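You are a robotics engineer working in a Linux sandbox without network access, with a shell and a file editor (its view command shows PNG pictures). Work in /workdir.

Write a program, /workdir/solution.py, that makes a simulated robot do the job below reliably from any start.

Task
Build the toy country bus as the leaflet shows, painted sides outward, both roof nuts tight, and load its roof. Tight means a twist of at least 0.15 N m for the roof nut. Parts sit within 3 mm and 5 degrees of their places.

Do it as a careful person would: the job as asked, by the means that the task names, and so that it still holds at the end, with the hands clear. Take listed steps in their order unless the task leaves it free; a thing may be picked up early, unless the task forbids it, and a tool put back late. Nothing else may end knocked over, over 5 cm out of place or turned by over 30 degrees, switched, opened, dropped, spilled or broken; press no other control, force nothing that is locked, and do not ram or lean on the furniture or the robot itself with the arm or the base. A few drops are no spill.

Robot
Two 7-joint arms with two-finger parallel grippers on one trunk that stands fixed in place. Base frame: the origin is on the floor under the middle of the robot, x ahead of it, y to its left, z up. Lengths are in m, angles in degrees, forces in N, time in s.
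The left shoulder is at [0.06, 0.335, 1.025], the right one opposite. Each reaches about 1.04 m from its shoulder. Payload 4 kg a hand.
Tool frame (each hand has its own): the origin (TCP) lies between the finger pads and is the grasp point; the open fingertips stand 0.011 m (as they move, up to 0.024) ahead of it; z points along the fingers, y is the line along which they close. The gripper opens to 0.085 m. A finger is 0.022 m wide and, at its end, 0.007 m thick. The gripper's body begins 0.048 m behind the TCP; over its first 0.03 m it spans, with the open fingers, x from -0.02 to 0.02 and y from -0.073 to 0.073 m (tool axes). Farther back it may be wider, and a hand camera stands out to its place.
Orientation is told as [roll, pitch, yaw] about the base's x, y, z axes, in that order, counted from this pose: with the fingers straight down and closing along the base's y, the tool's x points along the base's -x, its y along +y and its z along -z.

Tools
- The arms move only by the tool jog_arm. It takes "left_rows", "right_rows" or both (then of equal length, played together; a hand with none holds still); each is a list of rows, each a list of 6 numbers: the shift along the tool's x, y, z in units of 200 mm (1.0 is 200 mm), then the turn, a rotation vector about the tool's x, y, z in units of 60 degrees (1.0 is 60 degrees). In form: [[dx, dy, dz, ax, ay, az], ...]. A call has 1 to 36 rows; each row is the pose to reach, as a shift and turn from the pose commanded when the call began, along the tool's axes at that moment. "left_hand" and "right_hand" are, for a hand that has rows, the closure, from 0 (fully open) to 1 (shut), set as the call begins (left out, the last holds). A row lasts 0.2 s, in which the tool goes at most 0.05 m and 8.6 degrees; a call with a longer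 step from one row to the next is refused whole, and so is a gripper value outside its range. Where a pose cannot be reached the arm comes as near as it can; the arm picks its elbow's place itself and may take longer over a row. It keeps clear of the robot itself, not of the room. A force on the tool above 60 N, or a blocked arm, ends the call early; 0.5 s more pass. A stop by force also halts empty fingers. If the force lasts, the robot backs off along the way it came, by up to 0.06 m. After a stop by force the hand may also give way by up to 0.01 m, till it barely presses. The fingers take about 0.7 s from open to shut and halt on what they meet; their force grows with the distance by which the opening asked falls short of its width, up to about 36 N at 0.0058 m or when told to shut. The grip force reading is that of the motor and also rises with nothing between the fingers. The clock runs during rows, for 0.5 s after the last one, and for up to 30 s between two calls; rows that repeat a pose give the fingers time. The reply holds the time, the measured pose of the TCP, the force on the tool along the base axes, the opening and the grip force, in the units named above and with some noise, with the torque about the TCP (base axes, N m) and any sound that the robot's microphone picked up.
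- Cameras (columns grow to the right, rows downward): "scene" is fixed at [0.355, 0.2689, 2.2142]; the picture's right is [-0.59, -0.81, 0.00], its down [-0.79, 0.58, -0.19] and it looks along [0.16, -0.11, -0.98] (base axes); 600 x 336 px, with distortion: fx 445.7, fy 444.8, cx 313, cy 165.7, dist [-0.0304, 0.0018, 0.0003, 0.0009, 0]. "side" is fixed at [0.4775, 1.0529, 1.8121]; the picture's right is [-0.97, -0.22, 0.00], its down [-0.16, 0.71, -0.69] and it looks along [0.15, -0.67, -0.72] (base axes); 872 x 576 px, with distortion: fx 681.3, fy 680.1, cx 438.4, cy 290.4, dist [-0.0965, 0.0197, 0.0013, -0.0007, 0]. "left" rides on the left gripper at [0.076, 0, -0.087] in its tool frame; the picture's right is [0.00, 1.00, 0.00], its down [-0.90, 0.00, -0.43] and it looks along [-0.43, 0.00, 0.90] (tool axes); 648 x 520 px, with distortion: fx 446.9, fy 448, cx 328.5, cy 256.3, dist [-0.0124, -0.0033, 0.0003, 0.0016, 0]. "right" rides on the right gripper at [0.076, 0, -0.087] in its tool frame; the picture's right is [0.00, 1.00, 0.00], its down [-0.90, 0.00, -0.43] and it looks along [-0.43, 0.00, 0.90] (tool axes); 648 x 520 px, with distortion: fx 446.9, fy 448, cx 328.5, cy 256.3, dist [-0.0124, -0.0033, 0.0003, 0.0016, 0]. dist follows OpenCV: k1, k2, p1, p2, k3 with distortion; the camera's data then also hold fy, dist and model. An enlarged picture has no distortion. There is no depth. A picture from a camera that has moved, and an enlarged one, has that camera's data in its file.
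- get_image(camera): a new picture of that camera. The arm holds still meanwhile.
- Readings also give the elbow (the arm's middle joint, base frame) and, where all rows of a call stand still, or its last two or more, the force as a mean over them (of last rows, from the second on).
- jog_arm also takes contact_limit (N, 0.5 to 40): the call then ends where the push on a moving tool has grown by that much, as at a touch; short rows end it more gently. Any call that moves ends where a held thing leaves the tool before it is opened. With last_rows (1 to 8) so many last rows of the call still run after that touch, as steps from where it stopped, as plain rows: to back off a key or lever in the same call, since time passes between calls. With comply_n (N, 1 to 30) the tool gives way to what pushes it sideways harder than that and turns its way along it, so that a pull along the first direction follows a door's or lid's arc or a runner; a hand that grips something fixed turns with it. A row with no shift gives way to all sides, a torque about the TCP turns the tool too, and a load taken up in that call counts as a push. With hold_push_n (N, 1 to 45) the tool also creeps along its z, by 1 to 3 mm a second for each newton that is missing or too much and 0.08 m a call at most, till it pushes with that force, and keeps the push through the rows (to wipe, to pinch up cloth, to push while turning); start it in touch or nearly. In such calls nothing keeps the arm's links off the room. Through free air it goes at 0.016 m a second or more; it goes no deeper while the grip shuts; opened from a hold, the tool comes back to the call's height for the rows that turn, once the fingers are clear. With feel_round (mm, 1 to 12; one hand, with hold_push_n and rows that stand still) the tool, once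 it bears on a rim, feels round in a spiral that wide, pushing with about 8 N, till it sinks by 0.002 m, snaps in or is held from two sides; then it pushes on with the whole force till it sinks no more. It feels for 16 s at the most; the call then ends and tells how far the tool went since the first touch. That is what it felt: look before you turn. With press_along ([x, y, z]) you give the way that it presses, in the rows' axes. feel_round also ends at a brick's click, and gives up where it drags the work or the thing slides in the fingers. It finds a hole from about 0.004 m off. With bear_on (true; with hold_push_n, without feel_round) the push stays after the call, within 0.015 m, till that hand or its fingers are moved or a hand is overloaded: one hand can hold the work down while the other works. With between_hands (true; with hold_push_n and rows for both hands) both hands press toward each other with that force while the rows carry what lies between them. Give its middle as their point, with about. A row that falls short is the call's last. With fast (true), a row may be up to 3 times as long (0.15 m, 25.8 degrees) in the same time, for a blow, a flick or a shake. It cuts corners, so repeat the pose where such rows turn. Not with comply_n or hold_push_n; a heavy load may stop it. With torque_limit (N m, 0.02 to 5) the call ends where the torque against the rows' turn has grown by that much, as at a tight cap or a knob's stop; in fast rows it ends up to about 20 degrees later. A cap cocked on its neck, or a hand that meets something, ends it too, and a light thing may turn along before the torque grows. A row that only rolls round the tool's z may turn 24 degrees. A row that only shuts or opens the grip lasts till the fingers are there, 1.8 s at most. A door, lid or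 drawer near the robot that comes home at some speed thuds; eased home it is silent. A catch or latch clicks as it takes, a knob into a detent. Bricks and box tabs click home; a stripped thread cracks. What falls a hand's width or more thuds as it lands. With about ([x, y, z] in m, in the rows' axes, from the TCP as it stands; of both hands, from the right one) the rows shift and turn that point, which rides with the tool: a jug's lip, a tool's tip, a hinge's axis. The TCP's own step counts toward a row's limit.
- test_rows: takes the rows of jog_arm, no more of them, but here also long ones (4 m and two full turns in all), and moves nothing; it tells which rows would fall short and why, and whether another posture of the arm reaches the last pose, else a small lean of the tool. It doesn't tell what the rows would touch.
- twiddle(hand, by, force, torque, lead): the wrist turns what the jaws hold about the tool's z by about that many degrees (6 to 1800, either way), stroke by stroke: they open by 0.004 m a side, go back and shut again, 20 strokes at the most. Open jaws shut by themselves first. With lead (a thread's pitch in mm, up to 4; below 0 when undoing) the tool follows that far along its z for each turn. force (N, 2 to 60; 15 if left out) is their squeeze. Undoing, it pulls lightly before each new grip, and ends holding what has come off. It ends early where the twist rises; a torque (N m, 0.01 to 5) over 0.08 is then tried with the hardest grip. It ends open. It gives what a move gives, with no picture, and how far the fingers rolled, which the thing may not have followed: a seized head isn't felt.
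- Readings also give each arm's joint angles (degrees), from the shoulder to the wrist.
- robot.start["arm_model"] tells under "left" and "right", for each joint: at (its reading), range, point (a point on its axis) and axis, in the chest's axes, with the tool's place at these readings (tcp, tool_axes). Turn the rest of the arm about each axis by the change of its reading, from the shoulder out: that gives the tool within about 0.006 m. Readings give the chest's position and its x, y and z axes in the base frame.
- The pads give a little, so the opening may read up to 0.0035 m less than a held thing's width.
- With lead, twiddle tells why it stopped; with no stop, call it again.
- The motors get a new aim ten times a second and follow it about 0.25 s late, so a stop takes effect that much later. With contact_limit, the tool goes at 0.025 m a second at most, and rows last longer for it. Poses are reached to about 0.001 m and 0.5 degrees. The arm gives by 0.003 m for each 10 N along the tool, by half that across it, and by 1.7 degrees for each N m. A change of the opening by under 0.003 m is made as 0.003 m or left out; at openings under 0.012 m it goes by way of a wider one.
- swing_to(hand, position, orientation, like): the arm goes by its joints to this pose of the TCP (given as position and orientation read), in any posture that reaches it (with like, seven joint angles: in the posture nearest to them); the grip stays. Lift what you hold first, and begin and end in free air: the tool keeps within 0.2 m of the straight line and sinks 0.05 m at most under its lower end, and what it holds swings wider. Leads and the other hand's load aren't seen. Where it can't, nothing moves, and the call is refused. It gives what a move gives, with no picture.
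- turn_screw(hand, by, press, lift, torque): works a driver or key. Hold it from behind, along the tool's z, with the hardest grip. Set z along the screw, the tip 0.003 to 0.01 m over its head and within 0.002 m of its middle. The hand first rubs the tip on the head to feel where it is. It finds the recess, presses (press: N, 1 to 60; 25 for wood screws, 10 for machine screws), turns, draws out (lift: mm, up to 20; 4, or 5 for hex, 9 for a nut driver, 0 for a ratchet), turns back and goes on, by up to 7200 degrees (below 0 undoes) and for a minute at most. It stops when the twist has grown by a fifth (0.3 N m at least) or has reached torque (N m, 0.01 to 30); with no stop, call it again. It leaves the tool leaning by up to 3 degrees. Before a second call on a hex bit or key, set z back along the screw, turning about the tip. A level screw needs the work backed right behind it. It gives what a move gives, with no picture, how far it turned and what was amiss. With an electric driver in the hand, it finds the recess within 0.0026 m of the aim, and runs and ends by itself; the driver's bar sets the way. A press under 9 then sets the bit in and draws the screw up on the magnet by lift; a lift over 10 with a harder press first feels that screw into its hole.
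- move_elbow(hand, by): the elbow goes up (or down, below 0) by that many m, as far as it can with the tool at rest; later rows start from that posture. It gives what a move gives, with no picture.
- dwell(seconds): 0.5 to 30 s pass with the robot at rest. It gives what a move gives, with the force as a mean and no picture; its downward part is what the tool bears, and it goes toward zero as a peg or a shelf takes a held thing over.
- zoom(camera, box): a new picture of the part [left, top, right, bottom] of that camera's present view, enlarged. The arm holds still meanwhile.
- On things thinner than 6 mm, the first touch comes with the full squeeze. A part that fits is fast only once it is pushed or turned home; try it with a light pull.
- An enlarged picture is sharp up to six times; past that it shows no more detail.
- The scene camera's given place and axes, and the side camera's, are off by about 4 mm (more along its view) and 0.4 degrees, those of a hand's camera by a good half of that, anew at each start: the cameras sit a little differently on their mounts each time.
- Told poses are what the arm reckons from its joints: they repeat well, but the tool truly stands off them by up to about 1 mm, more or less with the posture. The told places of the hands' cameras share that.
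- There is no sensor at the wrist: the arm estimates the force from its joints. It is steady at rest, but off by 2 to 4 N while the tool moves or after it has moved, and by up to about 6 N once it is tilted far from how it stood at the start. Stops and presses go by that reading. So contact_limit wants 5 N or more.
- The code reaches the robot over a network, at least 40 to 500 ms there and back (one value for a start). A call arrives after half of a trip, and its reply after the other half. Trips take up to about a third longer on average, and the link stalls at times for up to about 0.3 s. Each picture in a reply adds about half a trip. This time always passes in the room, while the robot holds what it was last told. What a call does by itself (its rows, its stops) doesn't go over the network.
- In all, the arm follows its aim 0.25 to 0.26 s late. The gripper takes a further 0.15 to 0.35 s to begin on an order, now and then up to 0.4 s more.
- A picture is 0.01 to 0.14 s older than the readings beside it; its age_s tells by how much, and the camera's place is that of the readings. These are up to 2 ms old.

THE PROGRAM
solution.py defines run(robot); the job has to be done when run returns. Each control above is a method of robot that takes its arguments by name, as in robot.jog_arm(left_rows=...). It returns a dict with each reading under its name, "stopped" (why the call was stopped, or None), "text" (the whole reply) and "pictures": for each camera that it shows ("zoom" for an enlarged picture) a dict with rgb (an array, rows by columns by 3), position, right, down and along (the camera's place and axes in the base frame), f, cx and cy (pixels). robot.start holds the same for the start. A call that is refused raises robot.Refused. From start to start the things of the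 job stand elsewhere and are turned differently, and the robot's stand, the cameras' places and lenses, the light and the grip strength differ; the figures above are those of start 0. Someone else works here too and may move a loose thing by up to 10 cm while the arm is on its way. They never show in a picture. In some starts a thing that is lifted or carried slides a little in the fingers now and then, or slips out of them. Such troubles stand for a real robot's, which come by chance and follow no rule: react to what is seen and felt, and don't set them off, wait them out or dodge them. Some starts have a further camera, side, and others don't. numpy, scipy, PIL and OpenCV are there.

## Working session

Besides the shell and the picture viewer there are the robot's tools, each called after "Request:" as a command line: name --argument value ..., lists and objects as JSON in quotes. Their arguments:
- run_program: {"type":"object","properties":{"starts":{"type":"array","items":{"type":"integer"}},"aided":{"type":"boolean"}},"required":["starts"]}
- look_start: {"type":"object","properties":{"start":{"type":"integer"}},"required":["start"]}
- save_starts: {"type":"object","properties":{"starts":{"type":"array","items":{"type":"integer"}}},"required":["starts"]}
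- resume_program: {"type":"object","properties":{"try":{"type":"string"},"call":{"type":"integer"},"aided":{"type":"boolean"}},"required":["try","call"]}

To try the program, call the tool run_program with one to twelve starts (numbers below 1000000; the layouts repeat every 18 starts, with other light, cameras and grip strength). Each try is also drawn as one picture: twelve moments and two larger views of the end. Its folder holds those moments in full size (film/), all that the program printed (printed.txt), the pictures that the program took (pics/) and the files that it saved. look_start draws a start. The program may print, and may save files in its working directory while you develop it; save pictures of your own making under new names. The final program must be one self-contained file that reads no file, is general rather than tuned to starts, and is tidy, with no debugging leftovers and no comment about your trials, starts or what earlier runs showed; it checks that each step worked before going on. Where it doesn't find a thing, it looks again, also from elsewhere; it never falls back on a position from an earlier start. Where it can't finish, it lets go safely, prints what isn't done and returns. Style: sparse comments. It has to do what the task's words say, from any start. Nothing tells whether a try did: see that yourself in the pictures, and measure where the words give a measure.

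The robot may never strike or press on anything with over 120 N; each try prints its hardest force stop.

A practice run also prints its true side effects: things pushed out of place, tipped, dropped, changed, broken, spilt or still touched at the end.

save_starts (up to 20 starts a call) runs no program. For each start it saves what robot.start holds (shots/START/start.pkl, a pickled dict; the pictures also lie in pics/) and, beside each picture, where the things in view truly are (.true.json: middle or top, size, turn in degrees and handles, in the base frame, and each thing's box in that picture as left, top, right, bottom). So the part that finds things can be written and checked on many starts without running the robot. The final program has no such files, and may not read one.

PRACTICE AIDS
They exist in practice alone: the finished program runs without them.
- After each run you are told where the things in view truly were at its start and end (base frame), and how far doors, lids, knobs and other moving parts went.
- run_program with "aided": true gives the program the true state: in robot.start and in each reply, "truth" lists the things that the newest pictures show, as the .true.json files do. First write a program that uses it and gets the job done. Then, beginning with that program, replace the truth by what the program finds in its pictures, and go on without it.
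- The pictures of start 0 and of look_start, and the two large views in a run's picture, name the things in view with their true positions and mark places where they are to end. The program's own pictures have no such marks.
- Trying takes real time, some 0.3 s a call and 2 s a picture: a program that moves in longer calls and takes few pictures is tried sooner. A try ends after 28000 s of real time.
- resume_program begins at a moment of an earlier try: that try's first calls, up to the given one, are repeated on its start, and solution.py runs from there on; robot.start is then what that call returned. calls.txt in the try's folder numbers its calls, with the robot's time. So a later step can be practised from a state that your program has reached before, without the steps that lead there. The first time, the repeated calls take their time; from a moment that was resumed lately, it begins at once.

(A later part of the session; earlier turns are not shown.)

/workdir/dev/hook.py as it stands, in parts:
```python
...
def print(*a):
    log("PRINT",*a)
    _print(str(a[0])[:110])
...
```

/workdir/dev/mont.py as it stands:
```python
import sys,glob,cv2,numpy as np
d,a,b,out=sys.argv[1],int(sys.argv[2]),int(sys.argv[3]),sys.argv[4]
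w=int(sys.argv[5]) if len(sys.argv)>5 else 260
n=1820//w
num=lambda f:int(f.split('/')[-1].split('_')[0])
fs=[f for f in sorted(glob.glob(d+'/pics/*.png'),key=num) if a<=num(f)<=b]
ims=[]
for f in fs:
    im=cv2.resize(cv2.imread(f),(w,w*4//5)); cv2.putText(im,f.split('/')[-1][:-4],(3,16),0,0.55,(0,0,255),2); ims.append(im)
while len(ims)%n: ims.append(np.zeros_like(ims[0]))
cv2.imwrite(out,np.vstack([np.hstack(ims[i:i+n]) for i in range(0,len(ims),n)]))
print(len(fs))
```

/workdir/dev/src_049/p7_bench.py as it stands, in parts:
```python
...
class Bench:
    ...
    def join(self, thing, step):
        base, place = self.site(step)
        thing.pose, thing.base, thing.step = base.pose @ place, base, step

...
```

Request:
run_program --starts '[550,552,553,554,555,556]'

```text
start 550: the program ran to its end; ended at 1460 s after 675 calls; force stops 0; side effects: none; picture: runs/050_start550/film.png
truly, at the start (base frame, m): bus chassis middle [0.738, 0.086, 0.769], turned -94.0 degrees; radiator grille middle [0.604, 0.54, 0.761], turned -98.0 degrees; bus bonnet middle [0.599, 0.233, 0.76], turned -98.0 degrees; windscreen frame middle [0.609, 0.453, 0.792], turned -81.0 degrees; bus tailboard middle [0.606, 0.387, 0.792], turned -96.0 degrees; green bus seat middle [0.591, -0.095, 0.765], turned -90.0 degrees; orange bus seat middle [0.61, -0.215, 0.765], turned -98.0 degrees; purple bus seat middle [0.619, -0.149, 0.765], turned -94.0 degrees; teal bus seat middle [0.582, -0.271, 0.765], turned -103.0 degrees; bus side board middle [0.566, 0.047, 0.751], turned -92.0 degrees; bus side board middle [0.622, 0.034, 0.751], turned -97.0 degrees; bus roof middle [0.752, 0.413, 0.751], turned -91.0 degrees; roof crest middle [0.615, 0.327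, 0.751], turned -113.0 degrees; bus ladder middle [0.655, -0.39, 0.792], turned -117.0 degrees; toy coffee sack middle [0.705, -0.133, 0.755], turned -62.0 degrees; toy orange load middle [0.708, -0.219, 0.754], turned -102.0 degrees
truly, at the end (base frame, m): bus chassis middle [0.621, -0.026, 0.769], turned -90.0 degrees; radiator grille middle [0.621, 0.138, 0.811], turned -90.0 degrees; bus bonnet middle [0.621, 0.096, 0.81], turned -90.0 degrees; windscreen frame middle [0.62, 0.056, 0.842], turned -90.0 degrees; bus tailboard middle [0.621, -0.148, 0.842], turned -91.0 degrees; green bus seat middle [0.621, 0.02, 0.815], turned -90.0 degrees; orange bus seat middle [0.621, -0.023, 0.815], turned -90.0 degrees; purple bus seat middle [0.621, -0.064, 0.815], turned -90.0 degrees; teal bus seat middle [0.621, -0.106, 0.815], turned -90.0 degrees; bus side board middle [0.576, -0.045, 0.801], turned -90.0 degrees; bus side board middle [0.665, -0.045, 0.801], turned 90.0 degrees; bus roof middle [0.621, -0.038, 0.889], turned -89.0 degrees; roof crest middle [0.62, 0.083, 0.898], turned -89.0 degrees; bus ladder middle [0.647, -0.182, 0.842], turned -90.0 degrees; toy coffee sack middle [0.599, 0.007, 0.902], turned -89.0 degrees; toy orange load middle [0.642, 0.007, 0.901], turned -89.0 degrees
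Trouble: the board is not where it was.
The bus is built and loaded.

start 552: the program ran to its end; ended at 1676 s after 782 calls; force stops 0; side effects: none; picture: runs/050_start552/film.png
truly, at the start (base frame, m): bus chassis middle [0.744, 0.073, 0.769], turned -89.0 degrees; radiator grille middle [0.591, 0.492, 0.761], turned -67.0 degrees; bus bonnet middle [0.592, 0.236, 0.76], turned -72.0 degrees; windscreen frame middle [0.589, 0.412, 0.792], turned -85.0 degrees; bus tailboard middle [0.625, 0.36, 0.792], turned -107.0 degrees; green bus seat middle [0.592, -0.079, 0.765], turned -118.0 degrees; orange bus seat middle [0.602, -0.225, 0.765], turned -91.0 degrees; purple bus seat middle [0.607, -0.158, 0.765], turned -107.0 degrees; teal bus seat middle [0.592, -0.293, 0.765], turned -64.0 degrees; bus side board middle [0.576, 0.085, 0.751], turned -79.0 degrees; bus side board middle [0.637, 0.061, 0.751], turned -96.0 degrees; bus roof middle [0.763, 0.455, 0.751], turned -87.0 degrees; roof crest middle [0.589, 0.306, 0.751], turned -89.0 degrees; bus ladder middle [0.583, -0.376, 0.792], turned -83.0 degrees; toy coffee sack middle [0.694, -0.139, 0.755], turned -77.0 degrees; toy orange load middle [0.704, -0.224, 0.754], turned -116.0 degrees
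truly, at the end (base frame, m): bus chassis middle [0.618, -0.027, 0.769], turned -90.0 degrees; radiator grille middle [0.618, 0.138, 0.811], turned -90.0 degrees; bus bonnet middle [0.618, 0.096, 0.81], turned -91.0 degrees; windscreen frame middle [0.618, 0.057, 0.842], turned -90.0 degrees; bus tailboard middle [0.619, -0.149, 0.842], turned -91.0 degrees; green bus seat middle [0.618, 0.019, 0.815], turned -90.0 degrees; orange bus seat middle [0.618, -0.023, 0.815], turned -90.0 degrees; purple bus seat middle [0.618, -0.065, 0.815], turned -90.0 degrees; teal bus seat middle [0.619, -0.106, 0.815], turned -90.0 degrees; bus side board middle [0.573, -0.045, 0.801], turned -90.0 degrees; bus side board middle [0.663, -0.045, 0.801], turned 90.0 degrees; bus roof middle [0.618, -0.038, 0.889], turned -89.0 degrees; roof crest middle [0.617, 0.083, 0.898], turned -89.0 degrees; bus ladder middle [0.645, -0.182, 0.842], turned -90.0 degrees; toy coffee sack middle [0.596, 0.007, 0.902], turned -89.0 degrees; toy orange load middle [0.64, 0.008, 0.901], turned -89.0 degrees
Trouble: the left arm was stopped: stopped in row 5 (left hand): the held thing left the tool; the commanded pose is now the measured one.
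Trouble: the left arm was stopped: stopped in row 4 (left hand): the held thing left the tool; the commanded pose is now the measured one.
Trouble: the left arm was stopped: stopped in row 4 (left hand): the held thing left the tool; the commanded pose is now the measured one.
The bus is built and loaded.

start 553: the program ran to its end; ended at 1537 s after 729 calls; force stops 0; side effects: none; picture: runs/050_start553/film.png
truly, at the start (base frame, m): bus chassis middle [0.779, 0.06, 0.769], turned -83.0 degrees; radiator grille middle [0.657, 0.516, 0.761], turned -87.0 degrees; bus bonnet middle [0.609, 0.212, 0.76], turned -91.0 degrees; windscreen frame middle [0.664, 0.454, 0.792], turned -69.0 degrees; bus tailboard middle [0.651, 0.355, 0.792], turned -69.0 degrees; green bus seat middle [0.584, -0.069, 0.765], turned -83.0 degrees; orange bus seat middle [0.612, -0.211, 0.765], turned -108.0 degrees; purple bus seat middle [0.59, -0.14, 0.765], turned -93.0 degrees; teal bus seat middle [0.579, -0.277, 0.765], turned -106.0 degrees; bus side board middle [0.55, 0.064, 0.751], turned -91.0 degrees; bus side board middle [0.668, 0.108, 0.751], turned -90.0 degrees; bus roof middle [0.83, 0.43, 0.751], turned -70.0 degrees; roof crest middle [0.611, 0.285, 0.751], turned -106.0 degrees; bus ladder middle [0.626, -0.339, 0.792], turned -113.0 degrees; toy coffee sack middle [0.655, -0.082, 0.755], turned -90.0 degrees; toy orange load middle [0.695, -0.229, 0.754], turned -82.0 degrees
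truly, at the end (base frame, m): bus chassis middle [0.62, -0.025, 0.769], turned -90.0 degrees; radiator grille middle [0.619, 0.139, 0.811], turned -89.0 degrees; bus bonnet middle [0.619, 0.098, 0.81], turned -91.0 degrees; windscreen frame middle [0.619, 0.058, 0.842], turned -90.0 degrees; bus tailboard middle [0.621, -0.146, 0.842], turned -89.0 degrees; green bus seat middle [0.62, 0.021, 0.815], turned -90.0 degrees; orange bus seat middle [0.62, -0.021, 0.815], turned -90.0 degrees; purple bus seat middle [0.62, -0.063, 0.815], turned -90.0 degrees; teal bus seat middle [0.62, -0.105, 0.815], turned -90.0 degrees; bus side board middle [0.665, -0.042, 0.801], turned 91.0 degrees; bus side board middle [0.575, -0.043, 0.801], turned -89.0 degrees; bus roof middle [0.62, -0.036, 0.889], turned -89.0 degrees; roof crest middle [0.619, 0.085, 0.898], turned -89.0 degrees; bus ladder middle [0.647, -0.18, 0.842], turned -89.0 degrees; toy coffee sack middle [0.598, 0.009, 0.902], turned -89.0 degrees; toy orange load middle [0.642, 0.01, 0.901], turned -89.0 degrees
Trouble: the left arm was stopped: stopped in row 1 (left hand): the held thing left the tool; the commanded pose is now the measured one.
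The bus is built and loaded.

start 554: the program ran to its end; ended at 1553 s after 669 calls; force stops 0; side effects: none; picture: runs/050_start554/film.png
truly, at the start (base frame, m): bus chassis middle [0.754, 0.075, 0.769], turned -88.0 degrees; radiator grille middle [0.595, 0.547, 0.761], turned -115.0 degrees; bus bonnet middle [0.568, 0.222, 0.76], turned -85.0 degrees; windscreen frame middle [0.622, 0.458, 0.792], turned -76.0 degrees; bus tailboard middle [0.63, 0.368, 0.792], turned -75.0 degrees; green bus seat middle [0.624, -0.1, 0.765], turned -78.0 degrees; orange bus seat middle [0.602, -0.225, 0.765], turned -84.0 degrees; purple bus seat middle [0.615, -0.164, 0.765], turned -76.0 degrees; teal bus seat middle [0.589, -0.294, 0.765], turned -119.0 degrees; bus side board middle [0.584, 0.039, 0.751], turned -93.0 degrees; bus side board middle [0.63, 0.08, 0.751], turned -82.0 degrees; bus roof middle [0.767, 0.425, 0.751], turned -91.0 degrees; roof crest middle [0.623, 0.29, 0.751], turned -91.0 degrees; bus ladder middle [0.624, -0.397, 0.792], turned -107.0 degrees; toy coffee sack middle [0.714, -0.159, 0.755], turned -96.0 degrees; toy orange load middle [0.7, -0.246, 0.754], turned -112.0 degrees
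truly, at the end (base frame, m): bus chassis middle [0.619, -0.028, 0.769], turned -89.0 degrees; radiator grille middle [0.618, 0.137, 0.811], turned -90.0 degrees; bus bonnet middle [0.618, 0.095, 0.81], turned -91.0 degrees; windscreen frame middle [0.618, 0.055, 0.842], turned -90.0 degrees; bus tailboard middle [0.621, -0.149, 0.842], turned -90.0 degrees; green bus seat middle [0.619, 0.018, 0.815], turned -89.0 degrees; orange bus seat middle [0.619, -0.023, 0.815], turned -90.0 degrees; purple bus seat middle [0.619, -0.066, 0.815], turned -90.0 degrees; teal bus seat middle [0.62, -0.108, 0.815], turned -89.0 degrees; bus side board middle [0.664, -0.046, 0.801], turned 90.0 degrees; bus side board middle [0.574, -0.047, 0.801], turned -89.0 degrees; bus roof middle [0.62, -0.039, 0.889], turned -89.0 degrees; roof crest middle [0.618, 0.083, 0.898], turned -89.0 degrees; bus ladder middle [0.647, -0.182, 0.842], turned -89.0 degrees; toy coffee sack middle [0.597, 0.006, 0.902], turned -89.0 degrees; toy orange load middle [0.641, 0.007, 0.901], turned -89.0 degrees
The bus is built and loaded.

start 555: the program ran to its end; ended at 1584 s after 653 calls; force stops 0; side effects: none; picture: runs/050_start555/film.png
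truly, at the start (base frame, m): bus chassis middle [0.78, 0.058, 0.769], turned -87.0 degrees; radiator grille middle [0.658, 0.57, 0.761], turned -106.0 degrees; bus bonnet middle [0.636, 0.246, 0.76], turned -87.0 degrees; windscreen frame middle [0.613, 0.447, 0.792], turned -111.0 degrees; bus tailboard middle [0.629, 0.386, 0.792], turned -91.0 degrees; green bus seat middle [0.64, -0.085, 0.765], turned -71.0 degrees; orange bus seat middle [0.578, -0.238, 0.765], turned -91.0 degrees; purple bus seat middle [0.586, -0.174, 0.765], turned -109.0 degrees; teal bus seat middle [0.611, -0.299, 0.765], turned -90.0 degrees; bus side board middle [0.562, 0.024, 0.751], turned -95.0 degrees; bus side board middle [0.648, 0.075, 0.751], turned -88.0 degrees; bus roof middle [0.787, 0.436, 0.751], turned -85.0 degrees; roof crest middle [0.594, 0.325, 0.751], turned -105.0 degrees; bus ladder middle [0.666, -0.367, 0.792], turned -87.0 degrees; toy coffee sack middle [0.693, -0.17, 0.755], turned -85.0 degrees; toy orange load middle [0.717, -0.237, 0.754], turned -86.0 degrees
truly, at the end (base frame, m): bus chassis middle [0.619, -0.026, 0.769], turned -90.0 degrees; radiator grille middle [0.619, 0.138, 0.811], turned -90.0 degrees; bus bonnet middle [0.619, 0.096, 0.81], turned -89.0 degrees; windscreen frame middle [0.619, 0.057, 0.842], turned -90.0 degrees; bus tailboard middle [0.62, -0.148, 0.842], turned -90.0 degrees; green bus seat middle [0.62, 0.02, 0.815], turned -90.0 degrees; orange bus seat middle [0.619, -0.022, 0.815], turned -90.0 degrees; purple bus seat middle [0.62, -0.064, 0.815], turned -90.0 degrees; teal bus seat middle [0.62, -0.106, 0.815], turned -90.0 degrees; bus side board middle [0.575, -0.045, 0.801], turned -90.0 degrees; bus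 side board middle [0.664, -0.044, 0.801], turned 90.0 degrees; bus roof middle [0.619, -0.038, 0.889], turned -89.0 degrees; roof crest middle [0.618, 0.084, 0.898], turned -89.0 degrees; bus ladder middle [0.646, -0.181, 0.842], turned -89.0 degrees; toy coffee sack middle [0.597, 0.008, 0.902], turned -89.0 degrees; toy orange load middle [0.641, 0.008, 0.901], turned -89.0 degrees
Trouble: the board left the hand.
The bus is built and loaded.

start 556: the program ran to its end; ended at 1575 s after 671 calls; force stops 0; side effects: none; picture: runs/050_start556/film.png
truly, at the start (base frame, m): bus chassis middle [0.74, 0.09, 0.769], turned -86.0 degrees; radiator grille middle [0.606, 0.546, 0.761], turned -72.0 degrees; bus bonnet middle [0.6, 0.248, 0.76], turned -103.0 degrees; windscreen frame middle [0.593, 0.444, 0.792], turned -97.0 degrees; bus tailboard middle [0.614, 0.363, 0.792], turned -116.0 degrees; green bus seat middle [0.594, -0.075, 0.765], turned -85.0 degrees; orange bus seat middle [0.63, -0.225, 0.765], turned -99.0 degrees; purple bus seat middle [0.585, -0.171, 0.765], turned -95.0 degrees; teal bus seat middle [0.58, -0.301, 0.765], turned -81.0 degrees; bus side board middle [0.58, 0.098, 0.751], turned -83.0 degrees; bus side board middle [0.629, 0.066, 0.751], turned -89.0 degrees; bus roof middle [0.777, 0.418, 0.751], turned -78.0 degrees; roof crest middle [0.601, 0.309, 0.751], turned -88.0 degrees; bus ladder middle [0.578, -0.365, 0.792], turned -58.0 degrees; toy coffee sack middle [0.71, -0.145, 0.755], turned -80.0 degrees; toy orange load middle [0.7, -0.223, 0.754], turned -89.0 degrees
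truly, at the end (base frame, m): bus chassis middle [0.62, -0.027, 0.769], turned -89.0 degrees; radiator grille middle [0.617, 0.137, 0.811], turned -88.0 degrees; bus bonnet middle [0.618, 0.095, 0.81], turned -90.0 degrees; windscreen frame middle [0.618, 0.056, 0.842], turned -89.0 degrees; bus tailboard middle [0.623, -0.149, 0.842], turned -89.0 degrees; green bus seat middle [0.619, 0.019, 0.815], turned -89.0 degrees; orange bus seat middle [0.62, -0.023, 0.815], turned -89.0 degrees; purple bus seat middle [0.621, -0.065, 0.815], turned -88.0 degrees; teal bus seat middle [0.622, -0.107, 0.815], turned -88.0 degrees; bus side board middle [0.665, -0.044, 0.801], turned 91.0 degrees; bus side board middle [0.576, -0.046, 0.801], turned -89.0 degrees; bus roof middle [0.62, -0.038, 0.889], turned -88.0 degrees; roof crest middle [0.616, 0.083, 0.898], turned -88.0 degrees; bus ladder middle [0.65, -0.182, 0.842], turned -88.0 degrees; toy coffee sack middle [0.597, 0.006, 0.902], turned -88.0 degrees; toy orange load middle [0.641, 0.007, 0.901], turned -88.0 degrees
Trouble: the green seat is not where it was.
The bus is built and loaded.
```

Request:
run_program --starts '[557,558,559,560,561]'

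```text
start 557: the program ran to its end; ended at 1646 s after 751 calls; force stops 0; side effects: none; picture: runs/051_start557/film.png
truly, at the start (base frame, m): bus chassis middle [0.727, 0.08, 0.769], turned -91.0 degrees; radiator grille middle [0.599, 0.547, 0.761], turned -104.0 degrees; bus bonnet middle [0.578, 0.204, 0.76], turned -73.0 degrees; windscreen frame middle [0.613, 0.445, 0.792], turned -104.0 degrees; bus tailboard middle [0.604, 0.362, 0.792], turned -89.0 degrees; green bus seat middle [0.594, -0.094, 0.765], turned -96.0 degrees; orange bus seat middle [0.629, -0.23, 0.765], turned -109.0 degrees; purple bus seat middle [0.591, -0.164, 0.765], turned -90.0 degrees; teal bus seat middle [0.621, -0.294, 0.765], turned -91.0 degrees; bus side board middle [0.565, 0.06, 0.751], turned -90.0 degrees; bus side board middle [0.619, 0.032, 0.751], turned -97.0 degrees; bus roof middle [0.74, 0.403, 0.751], turned -90.0 degrees; roof crest middle [0.613, 0.288, 0.751], turned -98.0 degrees; bus ladder middle [0.581, -0.392, 0.792], turned -70.0 degrees; toy coffee sack middle [0.721, -0.133, 0.755], turned -83.0 degrees; toy orange load middle [0.719, -0.221, 0.754], turned -95.0 degrees
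truly, at the end (base frame, m): bus chassis middle [0.618, -0.026, 0.769], turned -90.0 degrees; radiator grille middle [0.617, 0.138, 0.811], turned -90.0 degrees; bus bonnet middle [0.618, 0.097, 0.81], turned -90.0 degrees; windscreen frame middle [0.617, 0.057, 0.842], turned -90.0 degrees; bus tailboard middle [0.619, -0.148, 0.842], turned -90.0 degrees; green bus seat middle [0.618, 0.02, 0.815], turned -89.0 degrees; orange bus seat middle [0.618, -0.022, 0.815], turned -90.0 degrees; purple bus seat middle [0.618, -0.064, 0.815], turned -90.0 degrees; teal bus seat middle [0.619, -0.106, 0.815], turned -90.0 degrees; bus side board middle [0.574, -0.044, 0.801], turned -90.0 degrees; bus side board middle [0.664, -0.044, 0.801], turned 90.0 degrees; bus roof middle [0.619, -0.037, 0.889], turned -89.0 degrees; roof crest middle [0.617, 0.084, 0.898], turned -89.0 degrees; bus ladder middle [0.645, -0.181, 0.842], turned -90.0 degrees; toy coffee sack middle [0.596, 0.009, 0.902], turned -89.0 degrees; toy orange load middle [0.64, 0.009, 0.901], turned -89.0 degrees
Trouble: the bonnet is not seen in the fingers.
The bus is built and loaded.

start 558: the program ran to its end; ended at 1530 s after 694 calls; force stops 0; side effects: none; picture: runs/051_start558/film.png
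truly, at the start (base frame, m): bus chassis middle [0.777, 0.073, 0.769], turned -92.0 degrees; radiator grille middle [0.589, 0.514, 0.761], turned -86.0 degrees; bus bonnet middle [0.646, 0.225, 0.76], turned -118.0 degrees; windscreen frame middle [0.598, 0.46, 0.792], turned -77.0 degrees; bus tailboard middle [0.593, 0.385, 0.792], turned -94.0 degrees; green bus seat middle [0.627, -0.077, 0.765], turned -86.0 degrees; orange bus seat middle [0.586, -0.228, 0.765], turned -84.0 degrees; purple bus seat middle [0.614, -0.153, 0.765], turned -116.0 degrees; teal bus seat middle [0.581, -0.297, 0.765], turned -73.0 degrees; bus side board middle [0.578, 0.141, 0.751], turned -91.0 degrees; bus side board middle [0.614, 0.07, 0.751], turned -89.0 degrees; bus roof middle [0.772, 0.416, 0.751], turned -99.0 degrees; roof crest middle [0.586, 0.32, 0.751], turned -56.0 degrees; bus ladder middle [0.569, -0.371, 0.792], turned -86.0 degrees; toy coffee sack middle [0.696, -0.144, 0.755], turned -81.0 degrees; toy orange load middle [0.671, -0.236, 0.754], turned -100.0 degrees
truly, at the end (base frame, m): bus chassis middle [0.619, -0.025, 0.769], turned -90.0 degrees; radiator grille middle [0.62, 0.139, 0.811], turned -90.0 degrees; bus bonnet middle [0.619, 0.097, 0.81], turned -91.0 degrees; windscreen frame middle [0.619, 0.058, 0.842], turned -91.0 degrees; bus tailboard middle [0.62, -0.147, 0.842], turned -91.0 degrees; green bus seat middle [0.619, 0.021, 0.815], turned -90.0 degrees; orange bus seat middle [0.62, -0.021, 0.815], turned -90.0 degrees; purple bus seat middle [0.62, -0.063, 0.815], turned -90.0 degrees; teal bus seat middle [0.62, -0.105, 0.815], turned -90.0 degrees; bus side board middle [0.574, -0.044, 0.801], turned -90.0 degrees; bus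 side board middle [0.664, -0.044, 0.801], turned 90.0 degrees; bus roof middle [0.62, -0.036, 0.889], turned -90.0 degrees; roof crest middle [0.619, 0.085, 0.898], turned -90.0 degrees; bus ladder middle [0.646, -0.18, 0.842], turned -90.0 degrees; toy coffee sack middle [0.598, 0.009, 0.902], turned -90.0 degrees; toy orange load middle [0.642, 0.009, 0.901], turned -90.0 degrees
Trouble: the left arm was stopped: stopped in row 4 (left hand): the held thing left the tool; the commanded pose is now the measured one.
The bus is built and loaded.

start 559: the program ran to its end; ended at 1777 s after 773 calls; force stops 0; side effects: none; picture: runs/051_start559/film.png
truly, at the start (base frame, m): bus chassis middle [0.745, 0.065, 0.769], turned -92.0 degrees; radiator grille middle [0.592, 0.551, 0.761], turned -104.0 degrees; bus bonnet middle [0.609, 0.206, 0.76], turned -92.0 degrees; windscreen frame middle [0.616, 0.449, 0.792], turned -79.0 degrees; bus tailboard middle [0.596, 0.391, 0.792], turned -105.0 degrees; green bus seat middle [0.581, -0.085, 0.765], turned -83.0 degrees; orange bus seat middle [0.613, -0.238, 0.765], turned -90.0 degrees; purple bus seat middle [0.61, -0.174, 0.765], turned -104.0 degrees; teal bus seat middle [0.59, -0.291, 0.765], turned -110.0 degrees; bus side board middle [0.555, 0.043, 0.751], turned -92.0 degrees; bus side board middle [0.626, 0.042, 0.751], turned -90.0 degrees; bus roof middle [0.78, 0.429, 0.751], turned -72.0 degrees; roof crest middle [0.623, 0.285, 0.751], turned -73.0 degrees; bus ladder middle [0.593, -0.379, 0.792], turned -63.0 degrees; toy coffee sack middle [0.701, -0.17, 0.755], turned -80.0 degrees; toy orange load middle [0.689, -0.237, 0.754], turned -105.0 degrees
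truly, at the end (base frame, m): bus chassis middle [0.621, -0.026, 0.769], turned -90.0 degrees; radiator grille middle [0.621, 0.138, 0.811], turned -90.0 degrees; bus bonnet middle [0.621, 0.097, 0.81], turned -90.0 degrees; windscreen frame middle [0.62, 0.058, 0.842], turned -90.0 degrees; bus tailboard middle [0.621, -0.148, 0.842], turned -90.0 degrees; green bus seat middle [0.621, 0.02, 0.815], turned -90.0 degrees; orange bus seat middle [0.621, -0.022, 0.815], turned -90.0 degrees; purple bus seat middle [0.62, -0.064, 0.815], turned -90.0 degrees; teal bus seat middle [0.621, -0.106, 0.815], turned -90.0 degrees; bus side board middle [0.666, -0.044, 0.801], turned 90.0 degrees; bus side board middle [0.576, -0.044, 0.801], turned -90.0 degrees; bus roof middle [0.621, -0.037, 0.889], turned -89.0 degrees; roof crest middle [0.619, 0.084, 0.898], turned -90.0 degrees; bus ladder middle [0.647, -0.181, 0.842], turned -90.0 degrees; toy coffee sack middle [0.598, 0.008, 0.902], turned -89.0 degrees; toy orange load middle [0.642, 0.008, 0.901], turned -89.0 degrees
Trouble: the right arm was stopped: stopped in row 2 (right hand): the held thing left the tool; the commanded pose is now the measured one.
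The bus is built and loaded.

start 560: the program ran to its end; ended at 1456 s after 654 calls; force stops 0; side effects: none; picture: runs/051_start560/film.png
truly, at the start (base frame, m): bus chassis middle [0.748, 0.086, 0.769], turned -90.0 degrees; radiator grille middle [0.594, 0.54, 0.761], turned -77.0 degrees; bus bonnet middle [0.582, 0.221, 0.76], turned -58.0 degrees; windscreen frame middle [0.6, 0.453, 0.792], turned -70.0 degrees; bus tailboard middle [0.59, 0.347, 0.792], turned -83.0 degrees; green bus seat middle [0.619, -0.077, 0.765], turned -114.0 degrees; orange bus seat middle [0.592, -0.211, 0.765], turned -79.0 degrees; purple bus seat middle [0.622, -0.149, 0.765], turned -81.0 degrees; teal bus seat middle [0.596, -0.276, 0.765], turned -79.0 degrees; bus side board middle [0.576, 0.065, 0.751], turned -89.0 degrees; bus side board middle [0.612, 0.068, 0.751], turned -93.0 degrees; bus roof middle [0.798, 0.439, 0.751], turned -61.0 degrees; roof crest middle [0.596, 0.285, 0.751], turned -84.0 degrees; bus ladder middle [0.717, -0.297, 0.792], turned -121.0 degrees; toy coffee sack middle [0.709, -0.149, 0.755], turned -81.0 degrees; toy orange load middle [0.71, -0.227, 0.754], turned -90.0 degrees
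truly, at the end (base frame, m): bus chassis middle [0.621, -0.023, 0.769], turned -90.0 degrees; radiator grille middle [0.62, 0.141, 0.811], turned -90.0 degrees; bus bonnet middle [0.62, 0.1, 0.81], turned -90.0 degrees; windscreen frame middle [0.62, 0.06, 0.842], turned -90.0 degrees; bus tailboard middle [0.622, -0.145, 0.842], turned -90.0 degrees; green bus seat middle [0.621, 0.023, 0.815], turned -89.0 degrees; orange bus seat middle [0.621, -0.019, 0.815], turned -90.0 degrees; purple bus seat middle [0.622, -0.061, 0.815], turned -90.0 degrees; teal bus seat middle [0.622, -0.103, 0.815], turned -89.0 degrees; bus side board middle [0.666, -0.041, 0.801], turned 90.0 degrees; bus side board middle [0.576, -0.042, 0.801], turned -90.0 degrees; bus roof middle [0.621, -0.034, 0.889], turned -89.0 degrees; roof crest middle [0.619, 0.087, 0.898], turned -89.0 degrees; bus ladder middle [0.648, -0.178, 0.842], turned -89.0 degrees; toy coffee sack middle [0.598, 0.011, 0.902], turned -89.0 degrees; toy orange load middle [0.642, 0.012, 0.901], turned -90.0 degrees
The bus is built and loaded.

start 561: the program ran to its end; ended at 1474 s after 647 calls; force stops 0; side effects: none; picture: runs/051_start561/film.png
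truly, at the start (base frame, m): bus chassis middle [0.765, 0.065, 0.769], turned -86.0 degrees; radiator grille middle [0.615, 0.541, 0.761], turned -65.0 degrees; bus bonnet middle [0.626, 0.227, 0.76], turned -96.0 degrees; windscreen frame middle [0.599, 0.465, 0.792], turned -90.0 degrees; bus tailboard middle [0.607, 0.36, 0.792], turned -104.0 degrees; green bus seat middle [0.598, -0.102, 0.765], turned -98.0 degrees; orange bus seat middle [0.577, -0.219, 0.765], turned -86.0 degrees; purple bus seat middle [0.622, -0.166, 0.765], turned -97.0 degrees; teal bus seat middle [0.592, -0.285, 0.765], turned -94.0 degrees; bus side board middle [0.57, 0.039, 0.751], turned -98.0 degrees; bus side board middle [0.621, 0.028, 0.751], turned -91.0 degrees; bus roof middle [0.753, 0.422, 0.751], turned -93.0 degrees; roof crest middle [0.597, 0.301, 0.751], turned -80.0 degrees; bus ladder middle [0.567, -0.34, 0.792], turned -58.0 degrees; toy coffee sack middle [0.704, -0.179, 0.755], turned -88.0 degrees; toy orange load middle [0.698, -0.249, 0.754], turned -86.0 degrees
truly, at the end (base frame, m): bus chassis middle [0.617, -0.026, 0.769], turned -89.0 degrees; radiator grille middle [0.616, 0.138, 0.811], turned -89.0 degrees; bus bonnet middle [0.616, 0.096, 0.81], turned -91.0 degrees; windscreen frame middle [0.616, 0.056, 0.842], turned -90.0 degrees; bus tailboard middle [0.618, -0.148, 0.842], turned -90.0 degrees; green bus seat middle [0.617, 0.02, 0.815], turned -89.0 degrees; orange bus seat middle [0.617, -0.023, 0.815], turned -89.0 degrees; purple bus seat middle [0.617, -0.064, 0.815], turned -89.0 degrees; teal bus seat middle [0.618, -0.106, 0.815], turned -89.0 degrees; bus side board middle [0.573, -0.045, 0.801], turned -89.0 degrees;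 bus side board middle [0.663, -0.044, 0.801], turned 91.0 degrees; bus roof middle [0.617, -0.038, 0.889], turned -89.0 degrees; roof crest middle [0.615, 0.083, 0.898], turned -89.0 degrees; bus ladder middle [0.645, -0.181, 0.842], turned -89.0 degrees; toy coffee sack middle [0.594, 0.007, 0.902], turned -89.0 degrees; toy orange load middle [0.638, 0.007, 0.901], turned -89.0 degrees
The bus is built and loaded.
```

```bash
cd /workdir; md5sum solution.py final_candidate3.py; grep -n -E "open\(|pickle|imwrite|/workdir|truth" solution.py; grep -n "print(" solution.py; for d in runs/050_* runs/051_*; do echo $d twiddles $(grep -c twiddle $d/calls.txt) $(cmp -s $d/solution.py solution.py && echo same); done
python - <<'EOF'
import glob,cv2,numpy as np
cells=[]
for d in sorted(glob.glob('runs/05[01]_*')):
    fs=sorted(glob.glob(d+'/pics/*_right.png')+glob.glob(d+'/pics/*_left.png'),key=lambda f:int(f.split('/')[-1].split('_')[0]))[-7:]
    r=np.hstack([cv2.resize(cv2.imread(f),(420,336)) for f in (fs[2],fs[4])]); cv2.putText(r,d[-3:],(5,25),0,0.9,(0,0,255),2); cells.append(r)
cells+=[cells[0]*0]*(len(cells)%2)
cv2.imwrite('/tmp/lv3.png',np.vstack([np.hstack(cells[i:i+2]) for i in range(0,len(cells),2)]))
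EOF
```

```text
168d34b682b599cfde27cb85d3e9ce23  solution.py
168d34b682b599cfde27cb85d3e9ce23  final_candidate3.py
2027:                print(f'Trouble: {trouble}.')
2041:        print(f'Not done. Still to be fitted: {", ".join(left)}.' if left else 'The bus is built and loaded.')
2049:        print(f'Stopping: {reason}.')
runs/050_start550 twiddles 8 same
runs/050_start552 twiddles 8 same
runs/050_start553 twiddles 8 same
runs/050_start554 twiddles 8 same
runs/050_start555 twiddles 8 same
runs/050_start556 twiddles 8 same
runs/051_start557 twiddles 8 same
runs/051_start558 twiddles 8 same
runs/051_start559 twiddles 8 same
runs/051_start560 twiddles 8 same
runs/051_start561 twiddles 8 same
```

View /tmp/lv3.png

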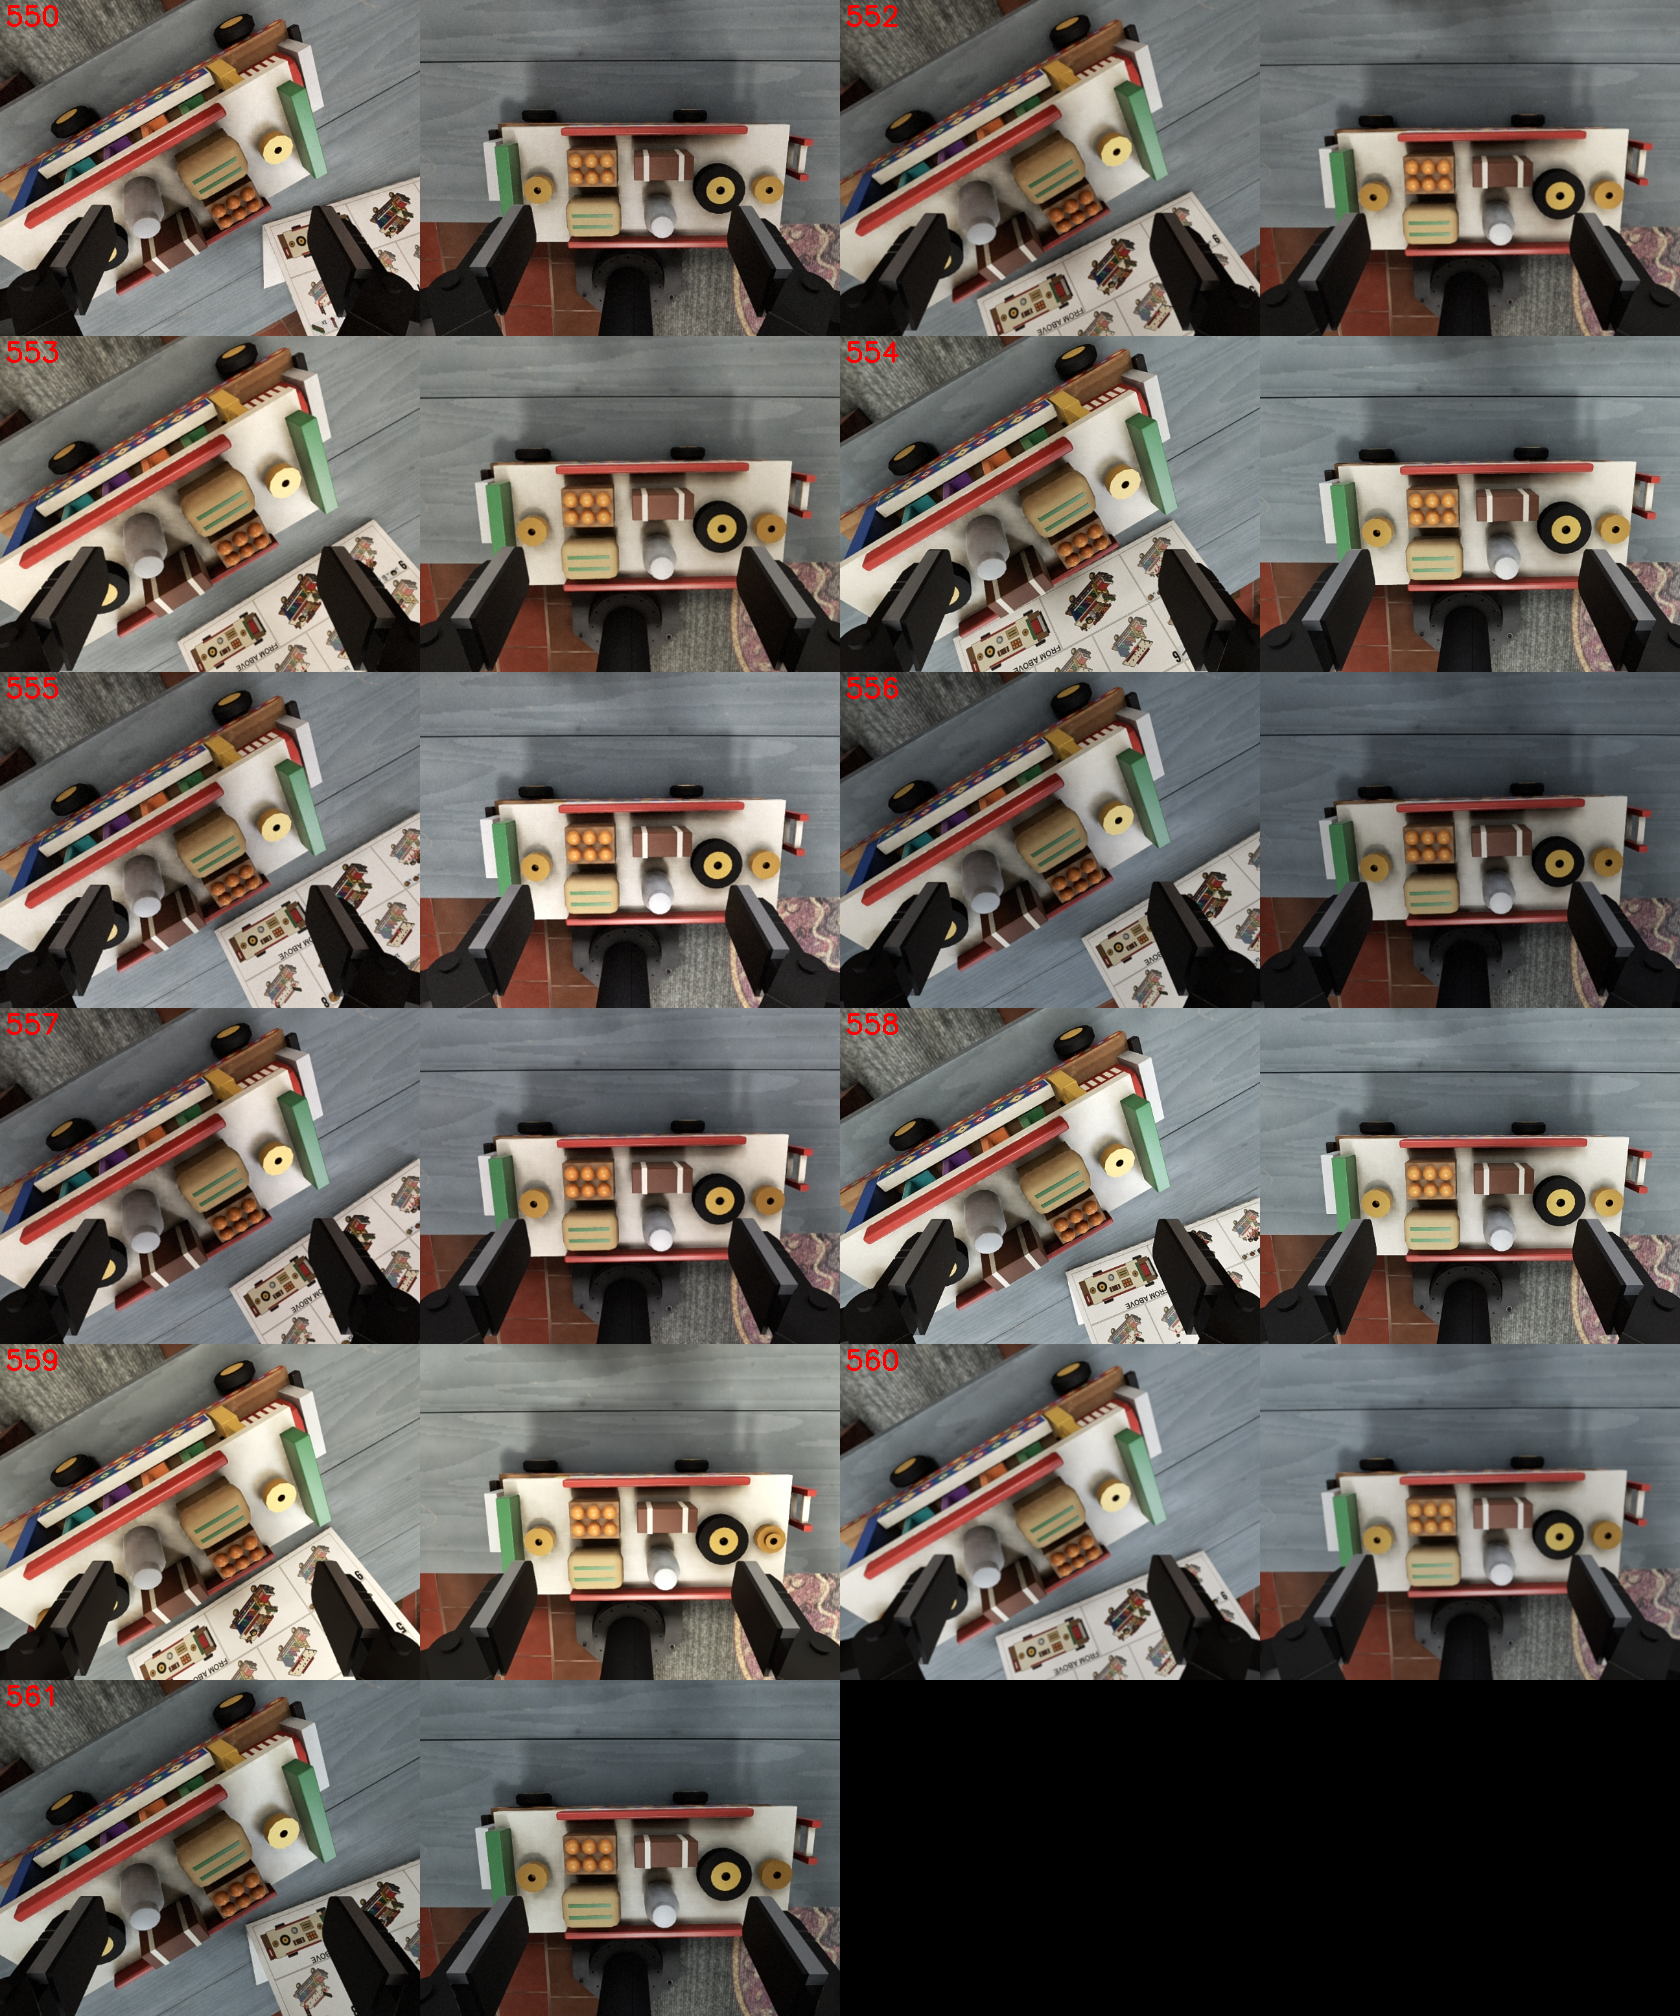

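```bash
cd /workdir; grep -n twiddle runs/051_start559/calls.txt; wc -l runs/051_start559/calls.txt; python - <<'EOF'
import glob,json
d='runs/051_start559'
num=lambda f:int(f.split('/')[-1].split('_')[0])
print(' '.join(f.split('/')[-1][:-4] for f in sorted(glob.glob(d+'/pics/*.png'),key=num) if num(f)>420))
EOF
python dev/mont.py runs/051_start559 455 600 /tmp/m.png 260
```

```text
500:500 966.5 s twiddle
503:503 1028.3 s twiddle
506:506 1097.6 s twiddle
509:509 1111.5 s twiddle
577:577 1325.4 s twiddle
580:580 1386.6 s twiddle
583:583 1453.6 s twiddle
586:586 1467.5 s twiddle
773 runs/051_start559/calls.txt
423_left 428_left 437_left 440_left 450_left 454_left 459_left 467_left 470_left 481_left 484_left 488_left 490_left 493_left 498_right 501_left 504_left 512_left 515_left 518_left 521_left 525_left 529_right 537_right 540_right 545_right 549_right 553_right 556_right 558_right 561_right 564_right 574_right 576_right 578_right 581_right 583_right 585_right 588_right 591_right 594_right 602_right 607_right 612_right 620_right 623_right 627_right 630_right 634_right 637_right 639_right 641_right 645_right 654_right 657_right 660_right 663_right 667_right 670_left 679_left 682_left 684_left 687_left 689_left 693_right 701_right 704_right 706_right 709_right 712_right 715_right 725_right 728_right 731_right 733_right 735_right 737_right 740_right 743_right 747_right 750_right 758_right 761_right 763_right 766_right 769_right 773_right 781_right 785_right 787_right 790_right 794_right 797_right 805_right 808_right 810_right 813_right 815_right 817_right 819_right 821_right 824_right
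35
```

View /tmp/m.png

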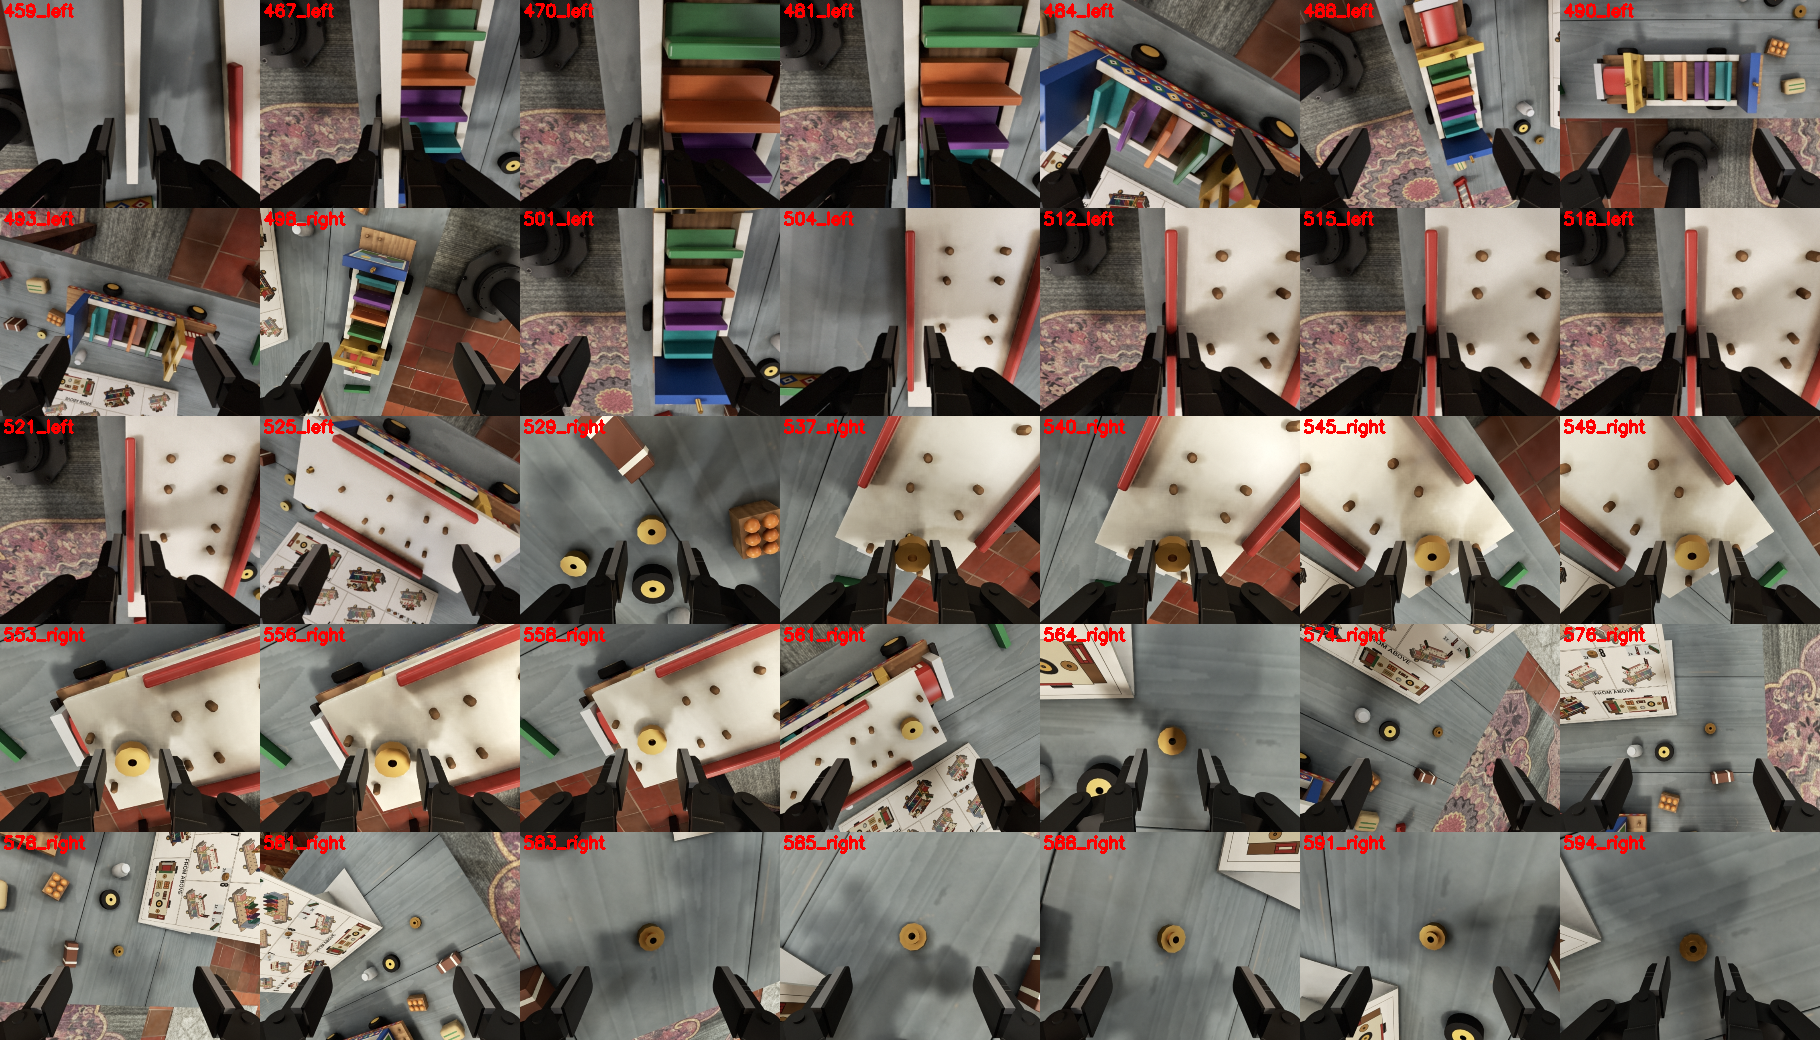

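```bash
cd /workdir; python - <<'EOF'
import cv2,numpy as np
d='runs/051_start559/pics/'
spec=[('583',330,265),('588',330,265),('591',330,265),('564',330,290),('620',330,350),('623',330,350),('627',330,350),('630',330,350),('634',330,350),('637',330,350),('639',330,295),('641',330,265),('556',330,350),('558',330,295),('561',330,265)]
ims=[]
for n,u,v in spec:
    im=cv2.imread(d+n+'_right.png')[v-75:v+75,u-75:u+75]; im=cv2.resize(im,(330,330),interpolation=cv2.INTER_CUBIC); cv2.putText(im,n,(4,20),0,0.7,(0,0,255),2); ims.append(im)
cv2.imwrite('/tmp/n.png',np.vstack([np.hstack(ims[i:i+5]) for i in range(0,15,5)]))
EOF
sed -n '499,510p;576,587p' runs/051_start559/calls.txt | tr '\n' ';'
```

```text
499 906.4 s jog_arm;500 966.5 s twiddle;501 966.8 s get_image;502 968.1 s jog_arm;503 1028.3 s twiddle;504 1028.6 s get_image;505 1030.1 s jog_arm;506 1097.6 s twiddle;507 1097.9 s get_image;508 1099.2 s jog_arm;509 1111.5 s twiddle;510 1111.9 s get_image;576 1263.2 s jog_arm;577 1325.4 s twiddle;578 1325.7 s get_image;579 1326.9 s jog_arm;580 1386.6 s twiddle;581 1387.0 s get_image;582 1388.2 s jog_arm;583 1453.6 s twiddle;584 1453.9 s get_image;585 1455.2 s jog_arm;586 1467.5 s twiddle;587 1467.8 s get_image;
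```

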